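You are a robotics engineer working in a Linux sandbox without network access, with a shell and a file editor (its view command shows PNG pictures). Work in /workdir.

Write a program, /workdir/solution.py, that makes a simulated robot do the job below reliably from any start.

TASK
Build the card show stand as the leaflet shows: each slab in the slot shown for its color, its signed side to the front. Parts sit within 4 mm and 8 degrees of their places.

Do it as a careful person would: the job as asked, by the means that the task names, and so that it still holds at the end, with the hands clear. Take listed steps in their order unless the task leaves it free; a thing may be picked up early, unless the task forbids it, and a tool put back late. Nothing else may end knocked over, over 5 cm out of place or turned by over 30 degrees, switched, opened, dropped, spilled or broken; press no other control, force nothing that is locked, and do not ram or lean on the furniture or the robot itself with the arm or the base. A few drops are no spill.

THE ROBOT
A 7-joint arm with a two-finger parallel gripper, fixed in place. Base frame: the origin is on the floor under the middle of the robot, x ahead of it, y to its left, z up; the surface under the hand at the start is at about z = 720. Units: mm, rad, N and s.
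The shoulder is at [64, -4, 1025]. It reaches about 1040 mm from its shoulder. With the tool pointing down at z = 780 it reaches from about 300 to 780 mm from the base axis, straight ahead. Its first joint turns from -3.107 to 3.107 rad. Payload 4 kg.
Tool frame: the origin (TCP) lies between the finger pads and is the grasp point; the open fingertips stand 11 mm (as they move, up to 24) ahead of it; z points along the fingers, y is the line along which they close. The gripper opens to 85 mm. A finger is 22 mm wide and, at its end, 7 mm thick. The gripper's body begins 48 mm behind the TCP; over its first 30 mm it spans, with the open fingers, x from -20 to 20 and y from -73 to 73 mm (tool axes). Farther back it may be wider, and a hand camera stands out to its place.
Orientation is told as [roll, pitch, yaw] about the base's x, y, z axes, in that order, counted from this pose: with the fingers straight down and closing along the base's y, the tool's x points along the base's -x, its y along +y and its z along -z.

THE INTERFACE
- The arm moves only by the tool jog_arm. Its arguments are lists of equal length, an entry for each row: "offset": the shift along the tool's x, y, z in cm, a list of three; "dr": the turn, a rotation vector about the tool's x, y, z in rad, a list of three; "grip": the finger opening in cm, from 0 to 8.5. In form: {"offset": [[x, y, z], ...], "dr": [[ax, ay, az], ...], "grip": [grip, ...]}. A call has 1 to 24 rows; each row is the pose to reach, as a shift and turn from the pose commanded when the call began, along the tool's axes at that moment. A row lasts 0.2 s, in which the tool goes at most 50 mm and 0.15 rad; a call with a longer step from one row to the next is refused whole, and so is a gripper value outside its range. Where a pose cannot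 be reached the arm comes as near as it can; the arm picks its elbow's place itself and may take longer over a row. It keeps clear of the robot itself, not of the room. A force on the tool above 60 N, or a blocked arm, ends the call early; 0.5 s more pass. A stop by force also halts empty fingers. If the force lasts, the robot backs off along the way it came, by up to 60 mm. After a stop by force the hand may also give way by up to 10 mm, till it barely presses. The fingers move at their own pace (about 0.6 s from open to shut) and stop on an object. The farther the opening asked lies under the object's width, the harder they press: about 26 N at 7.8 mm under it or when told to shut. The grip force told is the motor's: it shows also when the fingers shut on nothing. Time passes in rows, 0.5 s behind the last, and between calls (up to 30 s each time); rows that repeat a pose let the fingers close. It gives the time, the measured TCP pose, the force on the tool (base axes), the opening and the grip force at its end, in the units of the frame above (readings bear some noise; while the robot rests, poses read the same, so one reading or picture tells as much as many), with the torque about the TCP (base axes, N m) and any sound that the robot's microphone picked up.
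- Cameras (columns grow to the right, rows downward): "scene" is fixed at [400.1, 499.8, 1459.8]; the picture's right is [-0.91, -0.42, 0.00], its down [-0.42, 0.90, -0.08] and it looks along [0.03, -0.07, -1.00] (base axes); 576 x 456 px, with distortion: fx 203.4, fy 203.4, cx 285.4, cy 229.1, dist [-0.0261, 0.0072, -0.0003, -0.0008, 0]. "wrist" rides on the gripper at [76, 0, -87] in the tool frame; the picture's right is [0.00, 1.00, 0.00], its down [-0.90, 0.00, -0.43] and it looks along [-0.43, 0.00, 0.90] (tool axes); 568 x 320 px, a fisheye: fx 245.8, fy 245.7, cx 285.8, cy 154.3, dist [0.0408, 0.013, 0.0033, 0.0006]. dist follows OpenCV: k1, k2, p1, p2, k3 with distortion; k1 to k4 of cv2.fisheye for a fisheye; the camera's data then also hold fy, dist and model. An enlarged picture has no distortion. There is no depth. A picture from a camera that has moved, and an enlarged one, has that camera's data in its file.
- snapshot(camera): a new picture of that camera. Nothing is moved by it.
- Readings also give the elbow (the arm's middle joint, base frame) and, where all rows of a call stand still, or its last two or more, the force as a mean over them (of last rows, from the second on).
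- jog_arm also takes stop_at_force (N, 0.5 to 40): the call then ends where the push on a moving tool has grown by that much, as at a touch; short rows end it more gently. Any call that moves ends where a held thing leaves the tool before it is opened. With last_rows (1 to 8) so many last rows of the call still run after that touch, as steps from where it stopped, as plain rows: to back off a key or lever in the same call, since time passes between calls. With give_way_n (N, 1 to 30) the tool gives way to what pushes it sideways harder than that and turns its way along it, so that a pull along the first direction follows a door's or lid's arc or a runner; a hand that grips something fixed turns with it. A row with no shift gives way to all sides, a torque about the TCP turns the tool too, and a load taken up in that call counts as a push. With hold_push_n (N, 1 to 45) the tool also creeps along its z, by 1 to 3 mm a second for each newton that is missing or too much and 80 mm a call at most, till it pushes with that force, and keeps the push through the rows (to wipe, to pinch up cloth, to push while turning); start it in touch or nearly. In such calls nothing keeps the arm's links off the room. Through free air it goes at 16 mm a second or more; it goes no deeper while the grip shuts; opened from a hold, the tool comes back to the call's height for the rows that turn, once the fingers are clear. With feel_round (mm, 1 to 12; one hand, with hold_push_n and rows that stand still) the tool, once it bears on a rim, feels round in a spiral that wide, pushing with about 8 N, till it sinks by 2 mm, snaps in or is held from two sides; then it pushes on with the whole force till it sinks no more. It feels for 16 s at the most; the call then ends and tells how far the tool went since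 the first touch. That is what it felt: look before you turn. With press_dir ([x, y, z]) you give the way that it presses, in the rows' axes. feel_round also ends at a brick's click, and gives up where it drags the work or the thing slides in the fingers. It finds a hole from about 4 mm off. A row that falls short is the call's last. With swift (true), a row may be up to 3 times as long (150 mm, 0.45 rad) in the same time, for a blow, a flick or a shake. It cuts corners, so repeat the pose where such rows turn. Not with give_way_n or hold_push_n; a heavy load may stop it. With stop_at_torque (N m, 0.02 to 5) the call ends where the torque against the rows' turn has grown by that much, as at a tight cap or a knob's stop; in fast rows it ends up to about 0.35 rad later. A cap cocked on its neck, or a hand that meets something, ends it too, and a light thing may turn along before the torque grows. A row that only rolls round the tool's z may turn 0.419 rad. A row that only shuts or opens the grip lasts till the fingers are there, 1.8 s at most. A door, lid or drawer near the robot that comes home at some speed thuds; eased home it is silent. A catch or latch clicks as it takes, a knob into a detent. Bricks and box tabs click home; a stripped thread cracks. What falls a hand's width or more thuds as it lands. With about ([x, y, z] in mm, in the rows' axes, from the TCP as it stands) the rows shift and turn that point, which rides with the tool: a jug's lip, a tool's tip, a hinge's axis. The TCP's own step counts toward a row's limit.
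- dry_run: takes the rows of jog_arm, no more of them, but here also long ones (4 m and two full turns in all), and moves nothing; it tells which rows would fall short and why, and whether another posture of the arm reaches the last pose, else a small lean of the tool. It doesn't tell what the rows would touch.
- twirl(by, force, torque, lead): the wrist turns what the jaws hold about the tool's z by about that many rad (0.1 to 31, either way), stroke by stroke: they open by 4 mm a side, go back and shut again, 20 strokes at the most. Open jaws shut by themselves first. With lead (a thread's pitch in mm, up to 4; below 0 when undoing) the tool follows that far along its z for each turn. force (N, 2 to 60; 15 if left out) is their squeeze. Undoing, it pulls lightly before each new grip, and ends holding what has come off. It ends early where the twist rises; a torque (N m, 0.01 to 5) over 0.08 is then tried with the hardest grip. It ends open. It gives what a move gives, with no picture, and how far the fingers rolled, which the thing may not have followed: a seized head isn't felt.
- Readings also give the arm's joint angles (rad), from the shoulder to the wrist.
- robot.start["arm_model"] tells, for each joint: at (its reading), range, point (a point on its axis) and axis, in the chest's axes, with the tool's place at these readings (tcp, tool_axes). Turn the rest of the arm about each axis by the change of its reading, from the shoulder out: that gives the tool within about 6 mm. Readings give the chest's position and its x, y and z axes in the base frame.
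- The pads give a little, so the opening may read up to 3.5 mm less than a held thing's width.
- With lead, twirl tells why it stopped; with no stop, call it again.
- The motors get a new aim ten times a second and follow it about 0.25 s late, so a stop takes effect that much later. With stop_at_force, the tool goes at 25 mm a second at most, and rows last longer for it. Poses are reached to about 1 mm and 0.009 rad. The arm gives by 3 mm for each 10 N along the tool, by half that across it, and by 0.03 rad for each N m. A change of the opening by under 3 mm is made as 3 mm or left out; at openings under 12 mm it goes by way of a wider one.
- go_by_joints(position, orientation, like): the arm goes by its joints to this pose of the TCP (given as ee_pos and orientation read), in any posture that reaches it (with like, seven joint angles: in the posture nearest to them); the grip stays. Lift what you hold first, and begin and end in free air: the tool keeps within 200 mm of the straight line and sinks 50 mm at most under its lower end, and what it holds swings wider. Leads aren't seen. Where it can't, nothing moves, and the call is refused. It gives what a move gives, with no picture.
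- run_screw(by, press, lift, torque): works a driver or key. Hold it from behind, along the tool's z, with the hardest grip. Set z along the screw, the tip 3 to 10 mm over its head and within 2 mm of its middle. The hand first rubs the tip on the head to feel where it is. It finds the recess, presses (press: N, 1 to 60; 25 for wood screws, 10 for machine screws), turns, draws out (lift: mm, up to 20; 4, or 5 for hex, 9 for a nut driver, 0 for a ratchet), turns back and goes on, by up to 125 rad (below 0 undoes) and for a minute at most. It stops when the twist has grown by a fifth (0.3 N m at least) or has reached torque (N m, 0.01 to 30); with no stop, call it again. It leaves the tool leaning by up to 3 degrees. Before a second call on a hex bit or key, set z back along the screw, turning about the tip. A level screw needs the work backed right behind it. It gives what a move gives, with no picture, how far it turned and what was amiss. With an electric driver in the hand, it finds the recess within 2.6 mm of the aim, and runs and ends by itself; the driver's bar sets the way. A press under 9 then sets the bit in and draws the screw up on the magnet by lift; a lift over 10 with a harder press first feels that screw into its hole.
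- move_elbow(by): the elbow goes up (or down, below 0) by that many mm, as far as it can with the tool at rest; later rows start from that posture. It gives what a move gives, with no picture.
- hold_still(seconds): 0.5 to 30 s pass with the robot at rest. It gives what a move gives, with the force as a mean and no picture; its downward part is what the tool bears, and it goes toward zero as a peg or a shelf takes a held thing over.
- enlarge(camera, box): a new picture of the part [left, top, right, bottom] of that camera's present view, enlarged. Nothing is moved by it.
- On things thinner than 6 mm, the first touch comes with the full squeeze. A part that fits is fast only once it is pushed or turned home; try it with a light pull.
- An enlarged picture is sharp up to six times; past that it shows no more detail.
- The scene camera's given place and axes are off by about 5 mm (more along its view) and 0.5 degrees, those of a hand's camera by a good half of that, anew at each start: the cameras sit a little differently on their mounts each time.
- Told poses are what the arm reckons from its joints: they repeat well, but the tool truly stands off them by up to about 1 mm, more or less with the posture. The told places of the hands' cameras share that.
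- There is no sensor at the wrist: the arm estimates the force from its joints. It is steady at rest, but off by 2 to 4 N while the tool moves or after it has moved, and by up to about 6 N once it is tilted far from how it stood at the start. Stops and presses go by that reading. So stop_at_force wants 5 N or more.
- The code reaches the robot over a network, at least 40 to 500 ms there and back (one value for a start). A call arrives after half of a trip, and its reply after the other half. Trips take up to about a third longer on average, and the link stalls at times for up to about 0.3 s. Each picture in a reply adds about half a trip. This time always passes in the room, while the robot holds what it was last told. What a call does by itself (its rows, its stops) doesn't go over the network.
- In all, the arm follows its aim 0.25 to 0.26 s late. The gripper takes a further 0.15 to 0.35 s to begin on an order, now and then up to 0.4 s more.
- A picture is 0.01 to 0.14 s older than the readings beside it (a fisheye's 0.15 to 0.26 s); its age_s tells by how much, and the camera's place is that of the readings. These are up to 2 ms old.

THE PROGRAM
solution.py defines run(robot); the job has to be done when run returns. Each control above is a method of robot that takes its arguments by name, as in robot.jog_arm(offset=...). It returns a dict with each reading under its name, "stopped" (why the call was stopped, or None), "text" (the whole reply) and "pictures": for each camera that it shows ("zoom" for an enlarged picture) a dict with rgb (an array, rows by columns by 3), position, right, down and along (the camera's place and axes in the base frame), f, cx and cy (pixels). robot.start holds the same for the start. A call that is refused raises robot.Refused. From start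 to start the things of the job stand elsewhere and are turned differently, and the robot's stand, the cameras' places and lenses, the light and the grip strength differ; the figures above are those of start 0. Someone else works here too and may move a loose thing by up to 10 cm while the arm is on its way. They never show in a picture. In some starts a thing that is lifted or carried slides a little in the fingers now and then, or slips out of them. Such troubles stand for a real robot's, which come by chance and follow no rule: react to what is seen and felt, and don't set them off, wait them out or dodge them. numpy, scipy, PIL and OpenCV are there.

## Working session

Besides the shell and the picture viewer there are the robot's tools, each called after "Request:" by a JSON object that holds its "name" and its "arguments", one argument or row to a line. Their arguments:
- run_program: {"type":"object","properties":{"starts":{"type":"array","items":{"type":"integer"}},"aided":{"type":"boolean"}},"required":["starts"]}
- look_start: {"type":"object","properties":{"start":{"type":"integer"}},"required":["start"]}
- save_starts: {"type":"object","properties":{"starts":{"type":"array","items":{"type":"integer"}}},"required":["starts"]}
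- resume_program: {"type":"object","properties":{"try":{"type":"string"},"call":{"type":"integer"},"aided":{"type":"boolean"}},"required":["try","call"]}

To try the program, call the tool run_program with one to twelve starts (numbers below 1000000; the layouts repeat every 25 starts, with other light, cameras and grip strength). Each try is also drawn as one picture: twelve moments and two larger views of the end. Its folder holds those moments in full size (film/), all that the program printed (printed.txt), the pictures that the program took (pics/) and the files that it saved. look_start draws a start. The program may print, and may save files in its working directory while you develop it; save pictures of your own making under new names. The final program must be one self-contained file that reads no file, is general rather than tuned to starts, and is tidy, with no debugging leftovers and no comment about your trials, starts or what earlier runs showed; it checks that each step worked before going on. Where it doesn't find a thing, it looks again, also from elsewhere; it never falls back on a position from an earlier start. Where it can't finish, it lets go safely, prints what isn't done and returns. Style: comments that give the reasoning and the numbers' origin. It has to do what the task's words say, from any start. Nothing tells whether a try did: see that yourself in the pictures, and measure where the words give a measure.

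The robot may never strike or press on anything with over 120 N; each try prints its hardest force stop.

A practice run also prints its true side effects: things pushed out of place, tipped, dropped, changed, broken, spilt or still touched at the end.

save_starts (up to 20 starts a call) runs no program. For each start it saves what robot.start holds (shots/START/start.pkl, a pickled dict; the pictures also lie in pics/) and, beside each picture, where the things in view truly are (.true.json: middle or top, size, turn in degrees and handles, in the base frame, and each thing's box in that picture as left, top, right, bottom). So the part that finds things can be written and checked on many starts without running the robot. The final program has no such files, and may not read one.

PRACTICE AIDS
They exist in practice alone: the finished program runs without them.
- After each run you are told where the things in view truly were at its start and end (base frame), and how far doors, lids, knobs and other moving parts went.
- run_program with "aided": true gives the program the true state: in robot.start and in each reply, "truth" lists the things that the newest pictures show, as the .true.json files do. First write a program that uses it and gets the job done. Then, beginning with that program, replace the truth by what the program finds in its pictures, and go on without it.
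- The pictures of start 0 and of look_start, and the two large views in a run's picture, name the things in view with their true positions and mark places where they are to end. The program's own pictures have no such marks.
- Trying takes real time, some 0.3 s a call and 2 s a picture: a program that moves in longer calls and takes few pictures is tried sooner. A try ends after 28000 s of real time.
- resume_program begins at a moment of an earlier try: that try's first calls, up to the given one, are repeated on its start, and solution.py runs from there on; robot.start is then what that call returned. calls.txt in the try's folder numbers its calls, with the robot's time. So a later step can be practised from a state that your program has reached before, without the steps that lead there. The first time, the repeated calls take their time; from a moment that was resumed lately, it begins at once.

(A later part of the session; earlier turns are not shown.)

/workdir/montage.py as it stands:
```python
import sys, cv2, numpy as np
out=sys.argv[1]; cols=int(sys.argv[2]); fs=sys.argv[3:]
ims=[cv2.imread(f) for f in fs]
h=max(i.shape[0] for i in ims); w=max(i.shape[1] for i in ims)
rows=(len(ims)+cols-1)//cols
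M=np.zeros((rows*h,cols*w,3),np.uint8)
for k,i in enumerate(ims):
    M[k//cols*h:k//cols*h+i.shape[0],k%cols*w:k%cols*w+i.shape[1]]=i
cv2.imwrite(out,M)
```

Request:
{"name": "run_program", "arguments": {
  "starts": [0,2,3,4,5,6,7,8,10]
}}

```text
start 0: the program ran to its end; ended at 1 s after 2 calls; force stops 0; side effects: none; picture: runs/004_start0/film.png
truly, at the start (base frame, mm): display base middle [441.0, 252.0, 732.0], turned -41.0 degrees; short post middle [263.0, 536.0, 766.0], turned -52.0 degrees; short post middle [226.0, 583.0, 766.0], turned -52.0 degrees; slotted rail middle [139.0, 478.0, 751.0], turned -52.0 degrees; tall post middle [299.0, 488.0, 799.0], turned -52.0 degrees; tall post middle [189.0, 631.0, 799.0], turned -52.0 degrees; slotted rail middle [193.0, 520.0, 751.0], turned -52.0 degrees; autograph slab middle [635.0, -11.0, 794.0], turned -56.0 degrees; autograph slab middle [631.0, 111.0, 794.0], turned 124.0 degrees; autograph slab middle [581.0, -47.0, 794.0], turned 124.0 degrees; autograph slab middle [689.0, 25.0, 794.0], turned -56.0 degrees; autograph slab middle [523.0, 39.0, 794.0], turned -56.0 degrees; autograph slab middle [577.0, 75.0, 794.0], turned -56.0 degrees; foam block middle [192.0, 519.0, 730.0], turned -52.0 degrees
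truly, at the end (base frame, mm): display base middle [441.0, 252.0, 732.0], turned -41.0 degrees; short post middle [263.0, 536.0, 766.0], turned -52.0 degrees; short post middle [226.0, 583.0, 766.0], turned -52.0 degrees; slotted rail middle [139.0, 478.0, 751.0], turned -52.0 degrees; tall post middle [299.0, 488.0, 799.0], turned -52.0 degrees; tall post middle [189.0, 631.0, 799.0], turned -52.0 degrees; slotted rail middle [193.0, 520.0, 751.0], turned -52.0 degrees; autograph slab middle [635.0, -11.0, 794.0], turned -56.0 degrees; autograph slab middle [631.0, 111.0, 794.0], turned 124.0 degrees; autograph slab middle [581.0, -47.0, 794.0], turned 124.0 degrees; autograph slab middle [689.0, 25.0, 794.0], turned -56.0 degrees; autograph slab middle [523.0, 39.0, 794.0], turned -56.0 degrees; autograph slab middle [577.0, 75.0, 794.0], turned -56.0 degrees; foam block middle [192.0, 519.0, 730.0], turned -52.0 degrees

start 2: the program ran to its end; ended at 0 s after 2 calls; force stops 0; side effects: none; picture: runs/004_start2/film.png
truly, at the start (base frame, mm): display base middle [431.0, 270.0, 732.0], turned 141.0 degrees; short post middle [318.0, 532.0, 766.0], turned -41.0 degrees; short post middle [273.0, 572.0, 766.0], turned -41.0 degrees; slotted rail middle [208.0, 452.0, 751.0], turned -41.0 degrees; tall post middle [363.0, 492.0, 799.0], turned -41.0 degrees; tall post middle [228.0, 611.0, 799.0], turned -41.0 degrees; slotted rail middle [253.0, 503.0, 751.0], turned -41.0 degrees; autograph slab middle [739.0, 6.0, 794.0], turned -41.0 degrees; autograph slab middle [703.0, 124.0, 794.0], turned 139.0 degrees; autograph slab middle [696.0, -43.0, 794.0], turned 139.0 degrees; autograph slab middle [782.0, 55.0, 794.0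], turned -41.0 degrees; autograph slab middle [618.0, 26.0, 794.0], turned -41.0 degrees; autograph slab middle [661.0, 75.0, 794.0], turned -41.0 degrees; foam block middle [252.0, 502.0, 730.0], turned -41.0 degrees
truly, at the end (base frame, mm): display base middle [431.0, 270.0, 732.0], turned 141.0 degrees; short post middle [318.0, 532.0, 766.0], turned -41.0 degrees; short post middle [273.0, 572.0, 766.0], turned -41.0 degrees; slotted rail middle [208.0, 452.0, 751.0], turned -41.0 degrees; tall post middle [363.0, 492.0, 799.0], turned -41.0 degrees; tall post middle [228.0, 611.0, 799.0], turned -41.0 degrees; slotted rail middle [253.0, 503.0, 751.0], turned -41.0 degrees; autograph slab middle [739.0, 6.0, 794.0], turned -41.0 degrees; autograph slab middle [703.0, 124.0, 794.0], turned 139.0 degrees; autograph slab middle [696.0, -43.0, 794.0], turned 139.0 degrees; autograph slab middle [782.0, 55.0, 794.0], turned -41.0 degrees; autograph slab middle [618.0, 26.0, 794.0], turned -41.0 degrees; autograph slab middle [661.0, 75.0, 794.0], turned -41.0 degrees; foam block middle [252.0, 502.0, 730.0], turned -41.0 degrees

start 3: the program ran to its end; ended at 0 s after 2 calls; force stops 0; side effects: none; picture: runs/004_start3/film.png
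truly, at the start (base frame, mm): display base middle [411.0, 347.0, 732.0], turned -159.0 degrees; short post middle [274.0, 612.0, 766.0], turned -48.0 degrees; short post middle [234.0, 657.0, 766.0], turned -48.0 degrees; slotted rail middle [155.0, 546.0, 751.0], turned -48.0 degrees; tall post middle [314.0, 568.0, 799.0], turned -48.0 degrees; tall post middle [194.0, 702.0, 799.0], turned -48.0 degrees; slotted rail middle [205.0, 591.0, 751.0], turned -48.0 degrees; autograph slab middle [683.0, 0.0, 794.0], turned -53.0 degrees; autograph slab middle [672.0, 122.0, 794.0], turned 127.0 degrees; autograph slab middle [632.0, -40.0, 794.0], turned 127.0 degrees; autograph slab middle [735.0, 39.0, 794.0], turned -53.0 degrees; autograph slab middle [568.0, 43.0, 794.0], turned -53.0 degrees; autograph slab middle [620.0, 82.0, 794.0], turned -53.0 degrees; sorting block middle [652.0, 41.0, 734.0], turned -53.0 degrees
truly, at the end (base frame, mm): display base middle [411.0, 347.0, 732.0], turned -159.0 degrees; short post middle [274.0, 612.0, 766.0], turned -48.0 degrees; short post middle [234.0, 657.0, 766.0], turned -48.0 degrees; slotted rail middle [155.0, 546.0, 751.0], turned -48.0 degrees; tall post middle [314.0, 568.0, 799.0], turned -48.0 degrees; tall post middle [194.0, 702.0, 799.0], turned -48.0 degrees; slotted rail middle [205.0, 591.0, 751.0], turned -48.0 degrees; autograph slab middle [683.0, 0.0, 794.0], turned -53.0 degrees; autograph slab middle [672.0, 122.0, 794.0], turned 127.0 degrees; autograph slab middle [632.0, -40.0, 794.0], turned 127.0 degrees; autograph slab middle [735.0, 39.0, 794.0], turned -53.0 degrees; autograph slab middle [568.0, 43.0, 794.0], turned -53.0 degrees; autograph slab middle [620.0, 82.0, 794.0],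 turned -53.0 degrees; sorting block middle [652.0, 41.0, 734.0], turned -53.0 degrees

start 4: the program ran to its end; ended at 1 s after 2 calls; force stops 0; side effects: none; picture: runs/004_start4/film.png
truly, at the start (base frame, mm): display base middle [515.0, 371.0, 732.0], turned 78.0 degrees; short post middle [347.0, 655.0, 766.0], turned -40.0 degrees; short post middle [301.0, 693.0, 766.0], turned -40.0 degrees; slotted rail middle [239.0, 572.0, 751.0], turned -40.0 degrees; tall post middle [393.0, 616.0, 799.0], turned -40.0 degrees; tall post middle [255.0, 731.0, 799.0], turned -40.0 degrees; slotted rail middle [282.0, 624.0, 751.0], turned -40.0 degrees; autograph slab middle [779.0, 87.0, 794.0], turned -41.0 degrees; autograph slab middle [743.0, 205.0, 794.0], turned 139.0 degrees; autograph slab middle [736.0, 38.0, 794.0], turned 139.0 degrees; autograph slab middle [821.0, 136.0, 794.0], turned -41.0 degrees; autograph slab middle [658.0, 107.0, 794.0], turned -41.0 degrees; autograph slab middle [700.0, 156.0, 794.0], turned -41.0 degrees; foam block middle [282.0, 623.0, 730.0], turned -40.0 degrees
truly, at the end (base frame, mm): display base middle [515.0, 371.0, 732.0], turned 78.0 degrees; short post middle [347.0, 655.0, 766.0], turned -40.0 degrees; short post middle [301.0, 693.0, 766.0], turned -40.0 degrees; slotted rail middle [239.0, 572.0, 751.0], turned -40.0 degrees; tall post middle [393.0, 616.0, 799.0], turned -40.0 degrees; tall post middle [255.0, 731.0, 799.0], turned -40.0 degrees; slotted rail middle [282.0, 624.0, 751.0], turned -40.0 degrees; autograph slab middle [779.0, 87.0, 794.0], turned -41.0 degrees; autograph slab middle [743.0, 205.0, 794.0], turned 139.0 degrees; autograph slab middle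 [736.0, 38.0, 794.0], turned 139.0 degrees; autograph slab middle [821.0, 136.0, 794.0], turned -41.0 degrees; autograph slab middle [658.0, 107.0, 794.0], turned -41.0 degrees; autograph slab middle [700.0, 156.0, 794.0], turned -41.0 degrees; foam block middle [282.0, 623.0, 730.0], turned -40.0 degrees

start 5: the program ran to its end; ended at 0 s after 2 calls; force stops 0; side effects: none; picture: runs/004_start5/film.png
truly, at the start (base frame, mm): display base middle [455.0, 338.0, 732.0], turned 163.0 degrees; short post middle [279.0, 594.0, 766.0], turned -43.0 degrees; short post middle [236.0, 635.0, 766.0], turned -43.0 degrees; slotted rail middle [167.0, 517.0, 751.0], turned -43.0 degrees; tall post middle [323.0, 553.0, 799.0], turned -43.0 degrees; tall post middle [192.0, 676.0, 799.0], turned -43.0 degrees; slotted rail middle [213.0, 567.0, 751.0], turned -43.0 degrees; autograph slab middle [687.0, 45.0, 794.0], turned -42.0 degrees; autograph slab middle [653.0, 163.0, 794.0], turned 138.0 degrees; autograph slab middle [644.0, -4.0, 794.0], turned 138.0 degrees; autograph slab middle [731.0, 93.0, 794.0], turned -42.0 degrees; autograph slab middle [566.0, 66.0, 794.0], turned -42.0 degrees; autograph slab middle [610.0, 114.0, 794.0], turned -42.0 degrees; sorting block middle [648.0, 80.0, 734.0], turned -42.0 degrees
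truly, at the end (base frame, mm): display base middle [455.0, 338.0, 732.0], turned 163.0 degrees; short post middle [279.0, 594.0, 766.0], turned -43.0 degrees; short post middle [236.0, 635.0, 766.0], turned -43.0 degrees; slotted rail middle [167.0, 517.0, 751.0], turned -43.0 degrees; tall post middle [323.0, 553.0, 799.0], turned -43.0 degrees; tall post middle [192.0, 676.0, 799.0], turned -43.0 degrees; slotted rail middle [213.0, 567.0, 751.0], turned -43.0 degrees; autograph slab middle [687.0, 45.0, 794.0], turned -42.0 degrees; autograph slab middle [653.0, 163.0, 794.0], turned 138.0 degrees; autograph slab middle [644.0, -4.0, 794.0], turned 138.0 degrees; autograph slab middle [731.0, 93.0, 794.0], turned -42.0 degrees; autograph slab middle [566.0, 66.0, 794.0], turned -42.0 degrees; autograph slab middle [610.0, 114.0, 794.0], turned -42.0 degrees; sorting block middle [648.0, 80.0, 734.0], turned -42.0 degrees

start 6: the program ran to its end; ended at 1 s after 2 calls; force stops 0; side effects: none; picture: runs/004_start6/film.png
truly, at the start (base frame, mm): display base middle [442.0, 325.0, 732.0], turned 138.0 degrees; short post middle [304.0, 631.0, 766.0], turned -32.0 degrees; short post middle [253.0, 662.0, 766.0], turned -32.0 degrees; slotted rail middle [208.0, 534.0, 751.0], turned -32.0 degrees; tall post middle [355.0, 599.0, 799.0], turned -32.0 degrees; tall post middle [202.0, 694.0, 799.0], turned -32.0 degrees; slotted rail middle [244.0, 591.0, 751.0], turned -32.0 degrees; autograph slab middle [688.0, 76.0, 794.0], turned -68.0 degrees; autograph slab middle [708.0, 197.0, 794.0], turned 112.0 degrees; autograph slab middle [628.0, 51.0, 794.0], turned 112.0 degrees; autograph slab middle [748.0, 101.0, 794.0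], turned -68.0 degrees; autograph slab middle [588.0, 147.0, 794.0], turned -68.0 degrees; autograph slab middle [648.0, 172.0, 794.0], turned -68.0 degrees; sorting block middle [668.0, 124.0, 734.0], turned -68.0 degrees
truly, at the end (base frame, mm): display base middle [442.0, 325.0, 732.0], turned 138.0 degrees; short post middle [304.0, 631.0, 766.0], turned -32.0 degrees; short post middle [253.0, 662.0, 766.0], turned -32.0 degrees; slotted rail middle [208.0, 534.0, 751.0], turned -32.0 degrees; tall post middle [355.0, 599.0, 799.0], turned -32.0 degrees; tall post middle [202.0, 694.0, 799.0], turned -32.0 degrees; slotted rail middle [244.0, 591.0, 751.0], turned -32.0 degrees; autograph slab middle [688.0, 76.0, 794.0], turned -68.0 degrees; autograph slab middle [708.0, 197.0, 794.0], turned 112.0 degrees; autograph slab middle [628.0, 51.0, 794.0], turned 112.0 degrees; autograph slab middle [748.0, 101.0, 794.0], turned -68.0 degrees; autograph slab middle [588.0, 147.0, 794.0], turned -68.0 degrees; autograph slab middle [648.0, 172.0, 794.0], turned -68.0 degrees; sorting block middle [668.0, 124.0, 734.0], turned -68.0 degrees

start 7: the program ran to its end; ended at 0 s after 2 calls; force stops 0; side effects: none; picture: runs/004_start7/film.png
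truly, at the start (base frame, mm): display base middle [556.0, 391.0, 732.0], turned -34.0 degrees; short post middle [362.0, 630.0, 766.0], turned -40.0 degrees; short post middle [316.0, 669.0, 766.0], turned -40.0 degrees; slotted rail middle [253.0, 548.0, 751.0], turned -40.0 degrees; tall post middle [407.0, 591.0, 799.0], turned -40.0 degrees; tall post middle [270.0, 707.0, 799.0], turned -40.0 degrees; slotted rail middle [297.0, 600.0, 751.0], turned -40.0 degrees; autograph slab middle [745.0, 119.0, 794.0], turned -39.0 degrees; autograph slab middle [704.0, 235.0, 794.0], turned 141.0 degrees; autograph slab middle [704.0, 69.0, 794.0], turned 141.0 degrees; autograph slab middle [785.0, 170.0, 794.0], turned -39.0 degrees; autograph slab middle [623.0, 134.0, 794.0], turned -39.0 degrees; autograph slab middle [664.0, 184.0, 794.0], turned -39.0 degrees; sorting block middle [704.0, 152.0, 734.0], turned -39.0 degrees
truly, at the end (base frame, mm): display base middle [556.0, 391.0, 732.0], turned -34.0 degrees; short post middle [362.0, 630.0, 766.0], turned -40.0 degrees; short post middle [316.0, 669.0, 766.0], turned -40.0 degrees; slotted rail middle [253.0, 548.0, 751.0], turned -40.0 degrees; tall post middle [407.0, 591.0, 799.0], turned -40.0 degrees; tall post middle [270.0, 707.0, 799.0], turned -40.0 degrees; slotted rail middle [297.0, 600.0, 751.0], turned -40.0 degrees; autograph slab middle [745.0, 119.0, 794.0], turned -39.0 degrees; autograph slab middle [704.0, 235.0, 794.0], turned 141.0 degrees; autograph slab middle [704.0, 69.0, 794.0], turned 141.0 degrees; autograph slab middle [785.0, 170.0, 794.0], turned -39.0 degrees; autograph slab middle [623.0, 134.0, 794.0], turned -39.0 degrees; autograph slab middle [664.0, 184.0,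 794.0], turned -39.0 degrees; sorting block middle [704.0, 152.0, 734.0], turned -39.0 degrees

start 8: the program ran to its end; ended at 1 s after 2 calls; force stops 0; side effects: none; picture: runs/004_start8/film.png
truly, at the start (base frame, mm): display base middle [445.0, 320.0, 732.0], turned -147.0 degrees; short post middle [274.0, 600.0, 766.0], turned -49.0 degrees; short post middle [235.0, 646.0, 766.0], turned -49.0 degrees; slotted rail middle [153.0, 536.0, 751.0], turned -49.0 degrees; tall post middle [313.0, 555.0, 799.0], turned -49.0 degrees; tall post middle [196.0, 691.0, 799.0], turned -49.0 degrees; slotted rail middle [205.0, 581.0, 751.0], turned -49.0 degrees; autograph slab middle [677.0, 37.0, 794.0], turned -42.0 degrees; autograph slab middle [642.0, 154.0, 794.0], turned 138.0 degrees; autograph slab middle [633.0, -12.0, 794.0], turned 138.0 degrees; autograph slab middle [720.0, 85.0, 794.0], turned -42.0 degrees; autograph slab middle [556.0, 57.0, 794.0], turned -42.0 degrees; autograph slab middle [599.0, 105.0, 794.0], turned -42.0 degrees; foam block middle [204.0, 580.0, 730.0], turned -49.0 degrees
truly, at the end (base frame, mm): display base middle [445.0, 320.0, 732.0], turned -147.0 degrees; short post middle [274.0, 600.0, 766.0], turned -49.0 degrees; short post middle [235.0, 646.0, 766.0], turned -49.0 degrees; slotted rail middle [153.0, 536.0, 751.0], turned -49.0 degrees; tall post middle [313.0, 555.0, 799.0], turned -49.0 degrees; tall post middle [196.0, 691.0, 799.0], turned -49.0 degrees; slotted rail middle [205.0, 581.0, 751.0], turned -49.0 degrees; autograph slab middle [677.0, 37.0, 794.0], turned -42.0 degrees; autograph slab middle [642.0, 154.0, 794.0], turned 138.0 degrees; autograph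 slab middle [633.0, -12.0, 794.0], turned 138.0 degrees; autograph slab middle [720.0, 85.0, 794.0], turned -42.0 degrees; autograph slab middle [556.0, 57.0, 794.0], turned -42.0 degrees; autograph slab middle [599.0, 105.0, 794.0], turned -42.0 degrees; foam block middle [204.0, 580.0, 730.0], turned -49.0 degrees

start 10: the program ran to its end; ended at 1 s after 2 calls; force stops 0; side effects: none; picture: runs/004_start10/film.png
truly, at the start (base frame, mm): display base middle [437.0, 305.0, 732.0], turned -42.0 degrees; short post middle [273.0, 591.0, 766.0], turned -48.0 degrees; short post middle [233.0, 636.0, 766.0], turned -48.0 degrees; slotted rail middle [154.0, 524.0, 751.0], turned -48.0 degrees; tall post middle [313.0, 546.0, 799.0], turned -48.0 degrees; tall post middle [193.0, 680.0, 799.0], turned -48.0 degrees; slotted rail middle [204.0, 570.0, 751.0], turned -48.0 degrees; autograph slab middle [685.0, 60.0, 794.0], turned -39.0 degrees; autograph slab middle [646.0, 177.0, 794.0], turned 141.0 degrees; autograph slab middle [644.0, 10.0, 794.0], turned 141.0 degrees; autograph slab middle [726.0, 111.0, 794.0], turned -39.0 degrees; autograph slab middle [563.0, 76.0, 794.0], turned -39.0 degrees; autograph slab middle [605.0, 127.0, 794.0], turned -39.0 degrees; foam block middle [204.0, 569.0, 730.0], turned -48.0 degrees
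truly, at the end (base frame, mm): display base middle [437.0, 305.0, 732.0], turned -42.0 degrees; short post middle [273.0, 591.0, 766.0], turned -48.0 degrees; short post middle [233.0, 636.0, 766.0], turned -48.0 degrees; slotted rail middle [154.0, 524.0, 751.0], turned -48.0 degrees; tall post middle [313.0, 546.0, 799.0], turned -48.0 degrees; tall post middle [193.0, 680.0, 799.0], turned -48.0 degrees; slotted rail middle [204.0, 570.0, 751.0], turned -48.0 degrees; autograph slab middle [685.0, 60.0, 794.0], turned -39.0 degrees; autograph slab middle [646.0, 177.0, 794.0], turned 141.0 degrees; autograph slab middle [644.0, 10.0, 794.0], turned 141.0 degrees; autograph slab middle [726.0, 111.0, 794.0], turned -39.0 degrees; autograph slab middle [563.0, 76.0, 794.0], turned -39.0 degrees; autograph slab middle [605.0, 127.0, 794.0], turned -39.0 degrees; foam block middle [204.0, 569.0, 730.0], turned -48.0 degrees
```

```bash
cd /workdir; python3 montage.py pics/m.png 3 runs/004_start*/pics/001_zoom.png; python3 -c "
import cv2
cv2.imwrite('pics/a.png',cv2.resize(cv2.imread('runs/004_start5/pics/002_zoom.png'),None,fx=2,fy=2,interpolation=cv2.INTER_CUBIC))"
```

```text
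(no output)
```

View /workdir/pics/m.png

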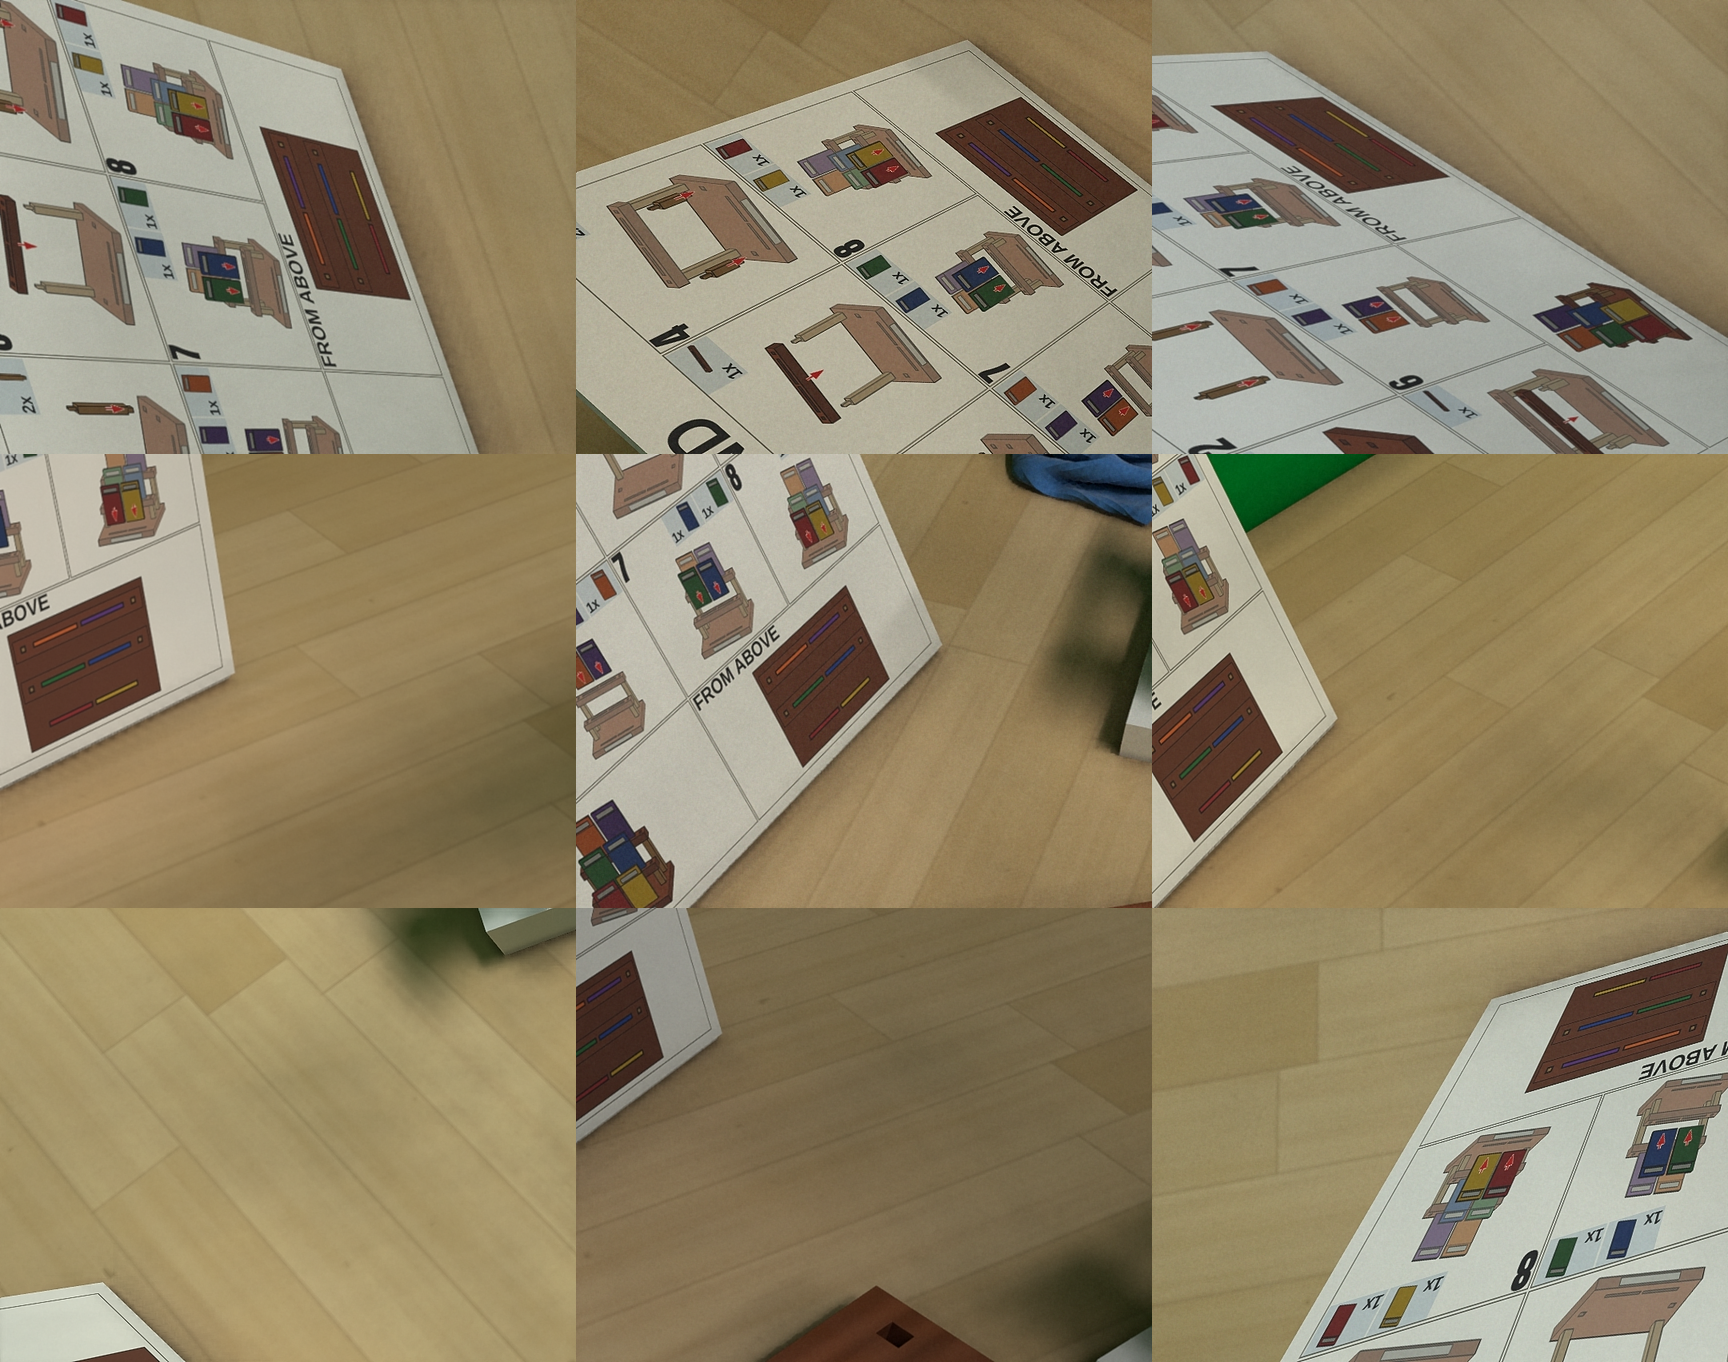

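```bash
cd /workdir; cat > mot.py <<'E'
from scipy.spatial.transform import Rotation as Rot
import time
R0=np.diag([-1.,1,-1])
def pose_of(r): return np.array(r['ee_pos'],float), Rot.from_euler('xyz',r['orientation']).as_matrix()@R0
def tool(yaw,tilt=0.): return Rot.from_euler('z',yaw).as_matrix()@R0@Rot.from_euler('y',tilt).as_matrix()
class Arm:
    def __init__(s,robot): s.r=robot; s.last=robot.start; s.grip=8.5
    def go(s,p,R,grip=None,step=40,**kw):
        if grip is not None: s.grip=grip
        p0,Ra=pose_of(s.last)
        d=Ra.T@(np.array(p,float)-p0); w=Rot.from_matrix(Ra.T@R).as_rotvec()
        n=int(max(1,np.ceil(np.linalg.norm(d)/step),np.ceil(np.linalg.norm(w)/0.14)))
        f=list(np.arange(1,n+1)/n)+[1]
        t=time.time()
        s.last=s.r.jog_arm(offset=[list(d*k/10) for k in f],dr=[list(w*k) for k in f],grip=[s.grip]*len(f),**kw)
        p1,R1=pose_of(s.last)
        print('go',np.round(p,1),'err',np.round(p1-p,1),np.round(Rot.from_matrix(R1@R.T).as_rotvec(),4),'F',s.last['force'],'w',s.last['width'],s.last['stopped'],list(s.last['pictures']),'q',s.last['joint angles'],round(time.time()-t,1),s.last['time'])
        return s.last
E
(cat cam.py mot.py; cat <<'E'
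def run(robot):
    a=Arm(robot)
    T=robot.start['truth']
    b=[t for t in T if t['name']=='display base'][0]
    c=np.array(b['centre']); y=np.radians(b['yaw'])
    print(b)
    def look(target,yaw,dist,tilt=0.):
        R=tool(yaw,tilt)
        al=np.array([-0.43,0,0.903]); 
        p=np.array(target)-R@(np.array([76,0,-87.])+al*dist)
        a.go(p,R)
        r=robot.enlarge(camera='wrist',box=[150,20,420,230])
        return r
    print(a.go([400,330,1000],tool(0))['text'])
    for yaw in [0,0.8,1.6,2.4,3.2,4.0]:
        look([c[0],c[1],744],yaw+0.0,270,-0.0)
    look([c[0],c[1],744],4.0,270,0.3)
    look([c[0],c[1],744],4.0,270,-0.3)
E
) > solution.py
```

```text
(no output)
```

Request:
{"name": "run_program", "arguments": {
  "starts": [0],
  "aided": true
}}

```text
start 0: the program ran to its end; ended at 15 s after 17 calls; force stops 0; side effects: none; picture: runs/005_start0/film.png
truly, at the start (base frame, mm): display base middle [441.0, 252.0, 732.0], turned -41.0 degrees; short post middle [263.0, 536.0, 766.0], turned -52.0 degrees; short post middle [226.0, 583.0, 766.0], turned -52.0 degrees; slotted rail middle [139.0, 478.0, 751.0], turned -52.0 degrees; tall post middle [299.0, 488.0, 799.0], turned -52.0 degrees; tall post middle [189.0, 631.0, 799.0], turned -52.0 degrees; slotted rail middle [193.0, 520.0, 751.0], turned -52.0 degrees; autograph slab middle [635.0, -11.0, 794.0], turned -56.0 degrees; autograph slab middle [631.0, 111.0, 794.0], turned 124.0 degrees; autograph slab middle [581.0, -47.0, 794.0], turned 124.0 degrees; autograph slab middle [689.0, 25.0, 794.0], turned -56.0 degrees; autograph slab middle [523.0, 39.0, 794.0], turned -56.0 degrees; autograph slab middle [577.0, 75.0, 794.0], turned -56.0 degrees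; foam block middle [192.0, 519.0, 730.0], turned -52.0 degrees
truly, at the end (base frame, mm): display base middle [441.0, 252.0, 732.0], turned -41.0 degrees; short post middle [263.0, 536.0, 766.0], turned -52.0 degrees; short post middle [226.0, 583.0, 766.0], turned -52.0 degrees; slotted rail middle [139.0, 478.0, 751.0], turned -52.0 degrees; tall post middle [299.0, 488.0, 799.0], turned -52.0 degrees; tall post middle [189.0, 631.0, 799.0], turned -52.0 degrees; slotted rail middle [193.0, 520.0, 751.0], turned -52.0 degrees; autograph slab middle [635.0, -11.0, 794.0], turned -56.0 degrees; autograph slab middle [631.0, 111.0, 794.0], turned 124.0 degrees; autograph slab middle [581.0, -47.0, 794.0], turned 124.0 degrees; autograph slab middle [689.0, 25.0, 794.0], turned -56.0 degrees; autograph slab middle [523.0, 39.0, 794.0], turned -56.0 degrees; autograph slab middle [577.0, 75.0, 794.0], turned -56.0 degrees; sorting block middle [606.0, 32.0, 734.0], turned -56.0 degrees; foam block middle [192.0, 519.0, 730.0], turned -52.0 degrees; card show stand leaflet middle [761.0, 495.0, 853.0], turned -45.0 degrees
{'name': 'display base', 'centre': [441.0, 252.0, 732.0], 'size': [250.0, 170.0, 24.0], 'yaw': -41.0, 'tilt': 0, 'foot_top_z': [720.0, 744.0]}
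go [ 400  330 1000] err [ 0.7 -0.7 -0.1] [0. 0. 0.] F [1.0, -1.0, 0.9] w 85.2 None [] q [0.7, 0.435, -0.099, 1.454, 0.044, 1.257, 2.337] 1.3 1.5
time: 1.5
ee_pos: [400.7, 329.3, 999.9]
orientation: [0.0, 0.0, 0.0]
force: [1.0, -1.0, 0.9]
torque: [0.09, 0.29, -0.27]
width: 85.2
grasp_force: 0.0
joint angles: [0.7, 0.435, -0.099, 1.454, 0.044, 1.257, 2.337]
elbow: [198.0, 110.0, 1406.8]
joints allow a turn about the tool's z of: [6.283, -1.571]
chest position: [-0.0, 0.0, 1024.9]
chest axes: [[1.0, 0.0, 0.0], [0.0, 1.0, 0.0], [0.0, 0.0, 1.0]]
go [400.9 252.  900.8] err [-0.6 -0.4 -0.1] [0. 0. 0.] F [0.7, -0.3, 0.2] w 85.2 None [] q [0.585, 0.438, -0.068, 1.806, 0.037, 0.897, 2.473] 1.9 3.2
go [413.1 223.2 900.8] err [-0.4  0.9 -0. ] [ 0.0007 -0.0007  0.001 ] F [1.0, -0.4, 0.8] w 85.2 None [] q [0.155, 0.497, -0.581, 1.812, 0.333, 0.929, 3.061] 2.2 5.6
go [442.2 211.9 900.8] err [0.7 0.2 0.1] [ 0.0019  0.0031 -0.001 ] F [0.2, 0.4, 0.0] w 85.2 None [] q [-0.119, 1.494, -2.065, 1.733, 1.396, 2.039, 3.063] 2.4 8.5
go [470.6 224.9 900.8] err [-28.1 -12.8   0.1] [-0.0017  0.0037 -0.8   ] F [0.2, 0.3, 0.0] w 85.2 None [] q [-0.117, 1.494, -2.061, 1.735, 1.395, 2.039, 3.063] 0.9 9.7
go [481.  254.3 900.8] err [-40.  -41.9  -0.1] [ 3.200e-03 -1.400e-03 -1.591e+00] F [-0.1, -1.3, 0.1] w 85.2 None [] q [-0.113, 1.503, -2.075, 1.747, 1.403, 2.051, 3.06] 1.2 10.9
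go [467.2 282.3 900.8] err [-27.9 -69.3   0.3] [ 7.300e-03  1.500e-03 -2.391e+00] F [0.2, -1.1, 0.7] w 85.2 None [] q [-0.112, 1.501, -2.075, 1.751, 1.401, 2.047, 3.054] 0.9 12.1
go [435.8 245.9 905.7] err [  3.5 -33.   -4.6] [ 0.1326  0.3645 -2.3587] F [0.7, -0.5, 0.8] w 85.2 None [] q [-0.112, 1.501, -2.075, 1.751, 1.401, 2.049, 3.063] 1.4 13.3
go [496.3 316.1 882. ] err [ -58.  -102.2   18.2] [-0.1148 -0.3726 -2.3516] F [0.5, -0.2, 1.1] w 85.2 None [] q [-0.105, 1.497, -2.07, 1.752, 1.401, 2.051, 3.063] 1.4 14.5
```

```bash
cd /workdir; (cat cam.py mot.py; cat <<'E'
import pickle
def run(robot):
    a=Arm(robot)
    T=robot.start['truth']
    get=lambda n:[t for t in T if t['name']==n]
    b=get('display base')[0]
    c=np.array(b['centre']); y=np.radians(b['yaw'])
    log=[]
    def look(target,yaw,dist,tilt=0.,box=[150,20,420,230]):
        R=tool(yaw,tilt)
        al=np.array([-0.43,0,0.903]); 
        p=np.array(target)-R@(np.array([76,0,-87.])+al*dist)
        a.go(p,R)
        robot.hold_still(seconds=0.5)
        r=robot.snapshot(camera='wrist'); log.append(r)
        r=robot.enlarge(camera='wrist',box=box); log.append(r)
        return r
    a.go([400,330,1000],tool(0))
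    for yaw in [0,-1.3,-2.6,-3.9,-5.0]:
        look([c[0],c[1],744],yaw+0.0,300,-0.0)
    look([c[0],c[1],744],-3.9,300,0.4)
    look([c[0],c[1],744],-2.4,300,0.4)
    a.go([400,330,1000],tool(-2.4))
    f=get('foam block')[0]; c=f['centre']
    look([c[0],c[1],762],-2.4,350,0.4)
    look([c[0],c[1],762],-0.9,350,0.0)
    p=get('short post')[0]['centre']
    look([p[0],p[1],770],0.66,300,-0.3,[220,100,350,200])
    look([p[0],p[1],770],-0.9,300,0.4,[220,100,350,200])
    a.go([400,330,1000],tool(-0.9))
    s=np.mean([t['centre'] for t in get('autograph slab')],0)
    look([s[0],s[1],850],-0.977,300,0.0)
    look([s[0],s[1],820],-2.55,300,0.0)
    pickle.dump(log,open('log.pkl','wb'))
E
) > solution.py
```

```text
(no output)
```

Request:
{"name": "run_program", "arguments": {
  "starts": [0],
  "aided": true
}}

```text
start 0: the program ran to its end; ended at 67 s after 55 calls; force stops 0; side effects: none; picture: runs/006_start0/film.png
truly, at the start (base frame, mm): display base middle [441.0, 252.0, 732.0], turned -41.0 degrees; short post middle [263.0, 536.0, 766.0], turned -52.0 degrees; short post middle [226.0, 583.0, 766.0], turned -52.0 degrees; slotted rail middle [139.0, 478.0, 751.0], turned -52.0 degrees; tall post middle [299.0, 488.0, 799.0], turned -52.0 degrees; tall post middle [189.0, 631.0, 799.0], turned -52.0 degrees; slotted rail middle [193.0, 520.0, 751.0], turned -52.0 degrees; autograph slab middle [635.0, -11.0, 794.0], turned -56.0 degrees; autograph slab middle [631.0, 111.0, 794.0], turned 124.0 degrees; autograph slab middle [581.0, -47.0, 794.0], turned 124.0 degrees; autograph slab middle [689.0, 25.0, 794.0], turned -56.0 degrees; autograph slab middle [523.0, 39.0, 794.0], turned -56.0 degrees; autograph slab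 middle [577.0, 75.0, 794.0], turned -56.0 degrees; foam block middle [192.0, 519.0, 730.0], turned -52.0 degrees
truly, at the end (base frame, mm): display base middle [441.0, 252.0, 732.0], turned -41.0 degrees; short post middle [263.0, 536.0, 766.0], turned -52.0 degrees; short post middle [226.0, 583.0, 766.0], turned -52.0 degrees; slotted rail middle [139.0, 478.0, 751.0], turned -52.0 degrees; tall post middle [299.0, 488.0, 799.0], turned -52.0 degrees; tall post middle [189.0, 631.0, 799.0], turned -52.0 degrees; slotted rail middle [193.0, 520.0, 751.0], turned -52.0 degrees; autograph slab middle [635.0, -11.0, 794.0], turned -56.0 degrees; autograph slab middle [631.0, 111.0, 794.0], turned 124.0 degrees; autograph slab middle [581.0, -47.0, 794.0], turned 124.0 degrees; autograph slab middle [689.0, 25.0, 794.0], turned -56.0 degrees; autograph slab middle [523.0, 39.0, 794.0], turned -56.0 degrees; autograph slab middle [577.0, 75.0, 794.0], turned -56.0 degrees; sorting block middle [606.0, 32.0, 734.0], turned -56.0 degrees; blue t-shirt middle [978.0, -41.0, 752.0], its own corners (two of the hem, then the upper outer ends) [[926.0, -100.0, 721.0], [971.0, -43.0, 721.0], [1083.0, -76.0, 721.0], [885.0, -25.0, 721.0]], the middle of its top edge [1054.0, 3.0, 725.0], 21% lying open
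 1.257, 2.337] 1.3 1.5
go [388.  252.  927.9] err [-0.4  0.4  0.1] [0.002 0.    0.   ] F [1.1, -0.6, 0.0] w 85.2 None [] q [0.578, 0.38, -0.103, 1.796, 0.045, 0.967, 2.443] 1.8 3.0
go [426.8 303.1 927.9] err [-0.5  0.2 -0.6] [-0.003   0.0033  0.005 ] F [1.0, -0.8, 0.3] w 85.2 None [] q [0.845, 0.508, 0.237, 1.592, -0.133, 1.061, 1.274] 3.2 7.7
go [486.4 279.3 927.9] err [ 1.1 -0.4  0.7] [ 0.0027 -0.0007 -0.003 ] F [0.7, -0.6, 0.7] w 85.2 None [] q [0.909, 0.611, 0.555, 1.475, -0.34, 1.15, 0.244] 2.6 12.5
go [479.5 215.5 927.9] err [-0.8  0.2 -0. ] [ 0.      0.     -0.0062] F [0.1, -0.1, 0.0] w 85.2 None [] q [1.033, 0.611, 0.901, 1.627, -0.511, 1.159, -0.775] 2.2 17.2
go [426.  201.2 927.9] err [-0.5  0.1 -0.5] [-0.0025 -0.0014  0.0028] F [0.8, -0.6, 0.5] w 85.2 None [] q [1.299, 0.642, 1.255, 1.815, -0.66, 1.187, -1.689] 3.5 21.5
go [424.5 267.7 934. ] err [-0.3  0.1  0.6] [-0.002   0.0005  0.006 ] F [1.0, -0.6, -0.2] w 85.2 None [] q [1.602, 0.682, 1.134, 1.744, -0.26, 0.986, -1.218] 3.1 26.1
go [424.2 236.6 934. ] err [ 0.7 -0.3 -0.2] [ 0.0041 -0.0031 -0.0026] F [0.9, -0.5, 0.7] w 85.2 None [] q [0.627, 0.209, 0.143, 2.129, -0.312, 0.428, 0.504] 3.9 31.2
go [ 400  330 1000] err [ 0.  -0.5 -0.3] [-0.0015 -0.0014 -0.001 ] F [0.7, -0.9, 1.9] w 85.2 None [] q [0.93, 0.429, 0.246, 1.468, -0.106, 1.258, 0.068] 1.4 34.8
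go [ 176.8  505.1 1002. ] err [-0.2  1.2  0.7] [ 0.0034  0.0031 -0.0001] F [1.2, -1.3, 0.5] w 85.2 None [] q [1.663, 0.34, 0.222, 1.676, 0.248, 0.843, -0.862] 2.1 37.5
go [145.7 577.4 991. ] err [ 0.5 -0.8 -0.5] [-0.0009  0.0044  0.    ] F [1.1, -0.6, -0.2] w 85.2 None [] q [1.306, 0.721, -0.25, 1.005, 0.161, 1.435, 0.724] 2.9 42.6
go [180.1 471.6 930. ] err [ 0.1 -0.2  1. ] [-0.0037 -0.0092  0.0023] F [1.5, -0.7, 0.5] w 85.2 None [] q [1.1, 0.457, -0.506, 1.785, 0.623, 0.852, 1.869] 3.8 47.8
go [277.2 518.1 960. ] err [ 0.2  0.1 -0.7] [ 0.0001  0.0047 -0.0024] F [0.2, -0.6, 1.6] w 85.2 None [] q [0.721, 0.62, -0.41, 1.417, -0.168, 1.002, 1.274] 3.1 53.2
go [ 400  330 1000] err [-0.4 -0.6 -0.1] [ 0.0028 -0.0003 -0.004 ] F [0.8, 0.0, 0.3] w 85.2 None [] q [0.604, 0.442, -0.246, 1.456, 0.108, 1.255, 1.377] 2.4 57.2
go [ 576.3   75.9 1033.9] err [1.2 0.7 0.3] [-0.0005 -0.0028  0.003 ] F [0.4, -0.5, -0.3] w 85.2 None [] q [0.075, 0.532, -0.126, 1.183, 0.065, 1.428, 1.976] 2.7 59.7
go [ 650.    61.6 1003.9] err [-0.1  0.9 -0. ] [-0.0056  0.0047  0.002 ] F [0.1, -0.3, -0.2] w 85.2 None [] q [0.194, 0.733, 0.208, 0.922, -0.134, 1.504, 0.565] 3.6 64.9
```

```bash
cd /workdir; ls runs/006_start0 runs/006_start0/pics | grep -v json | tr '\n' ' '; python3 montage.py pics/m.png 3 $(ls runs/006_start0/pics/*zoom.png | sed -n '1p;3p;6p;7p;8p;9p;10p;11p;12p;13p') $(ls runs/006_start0/pics/*wrist.png | sed -n '2p;13p')
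```

```text
runs/006_start0: calls.txt film film.png log.pkl pics printed.txt solution.py  runs/006_start0/pics: 000_scene.png 000_wrist.png 004_wrist.png 005_zoom.png 009_wrist.png 010_zoom.png 014_wrist.png 015_zoom.png 018_wrist.png 019_zoom.png 023_wrist.png 024_zoom.png 028_wrist.png 029_zoom.png 033_wrist.png 034_zoom.png 039_wrist.png 040_zoom.png 044_wrist.png 045_zoom.png 049_wrist.png 050_zoom.png 054_wrist.png 055_zoom.png 060_wrist.png 061_zoom.png 065_wrist.png 066_zoom.png 
```

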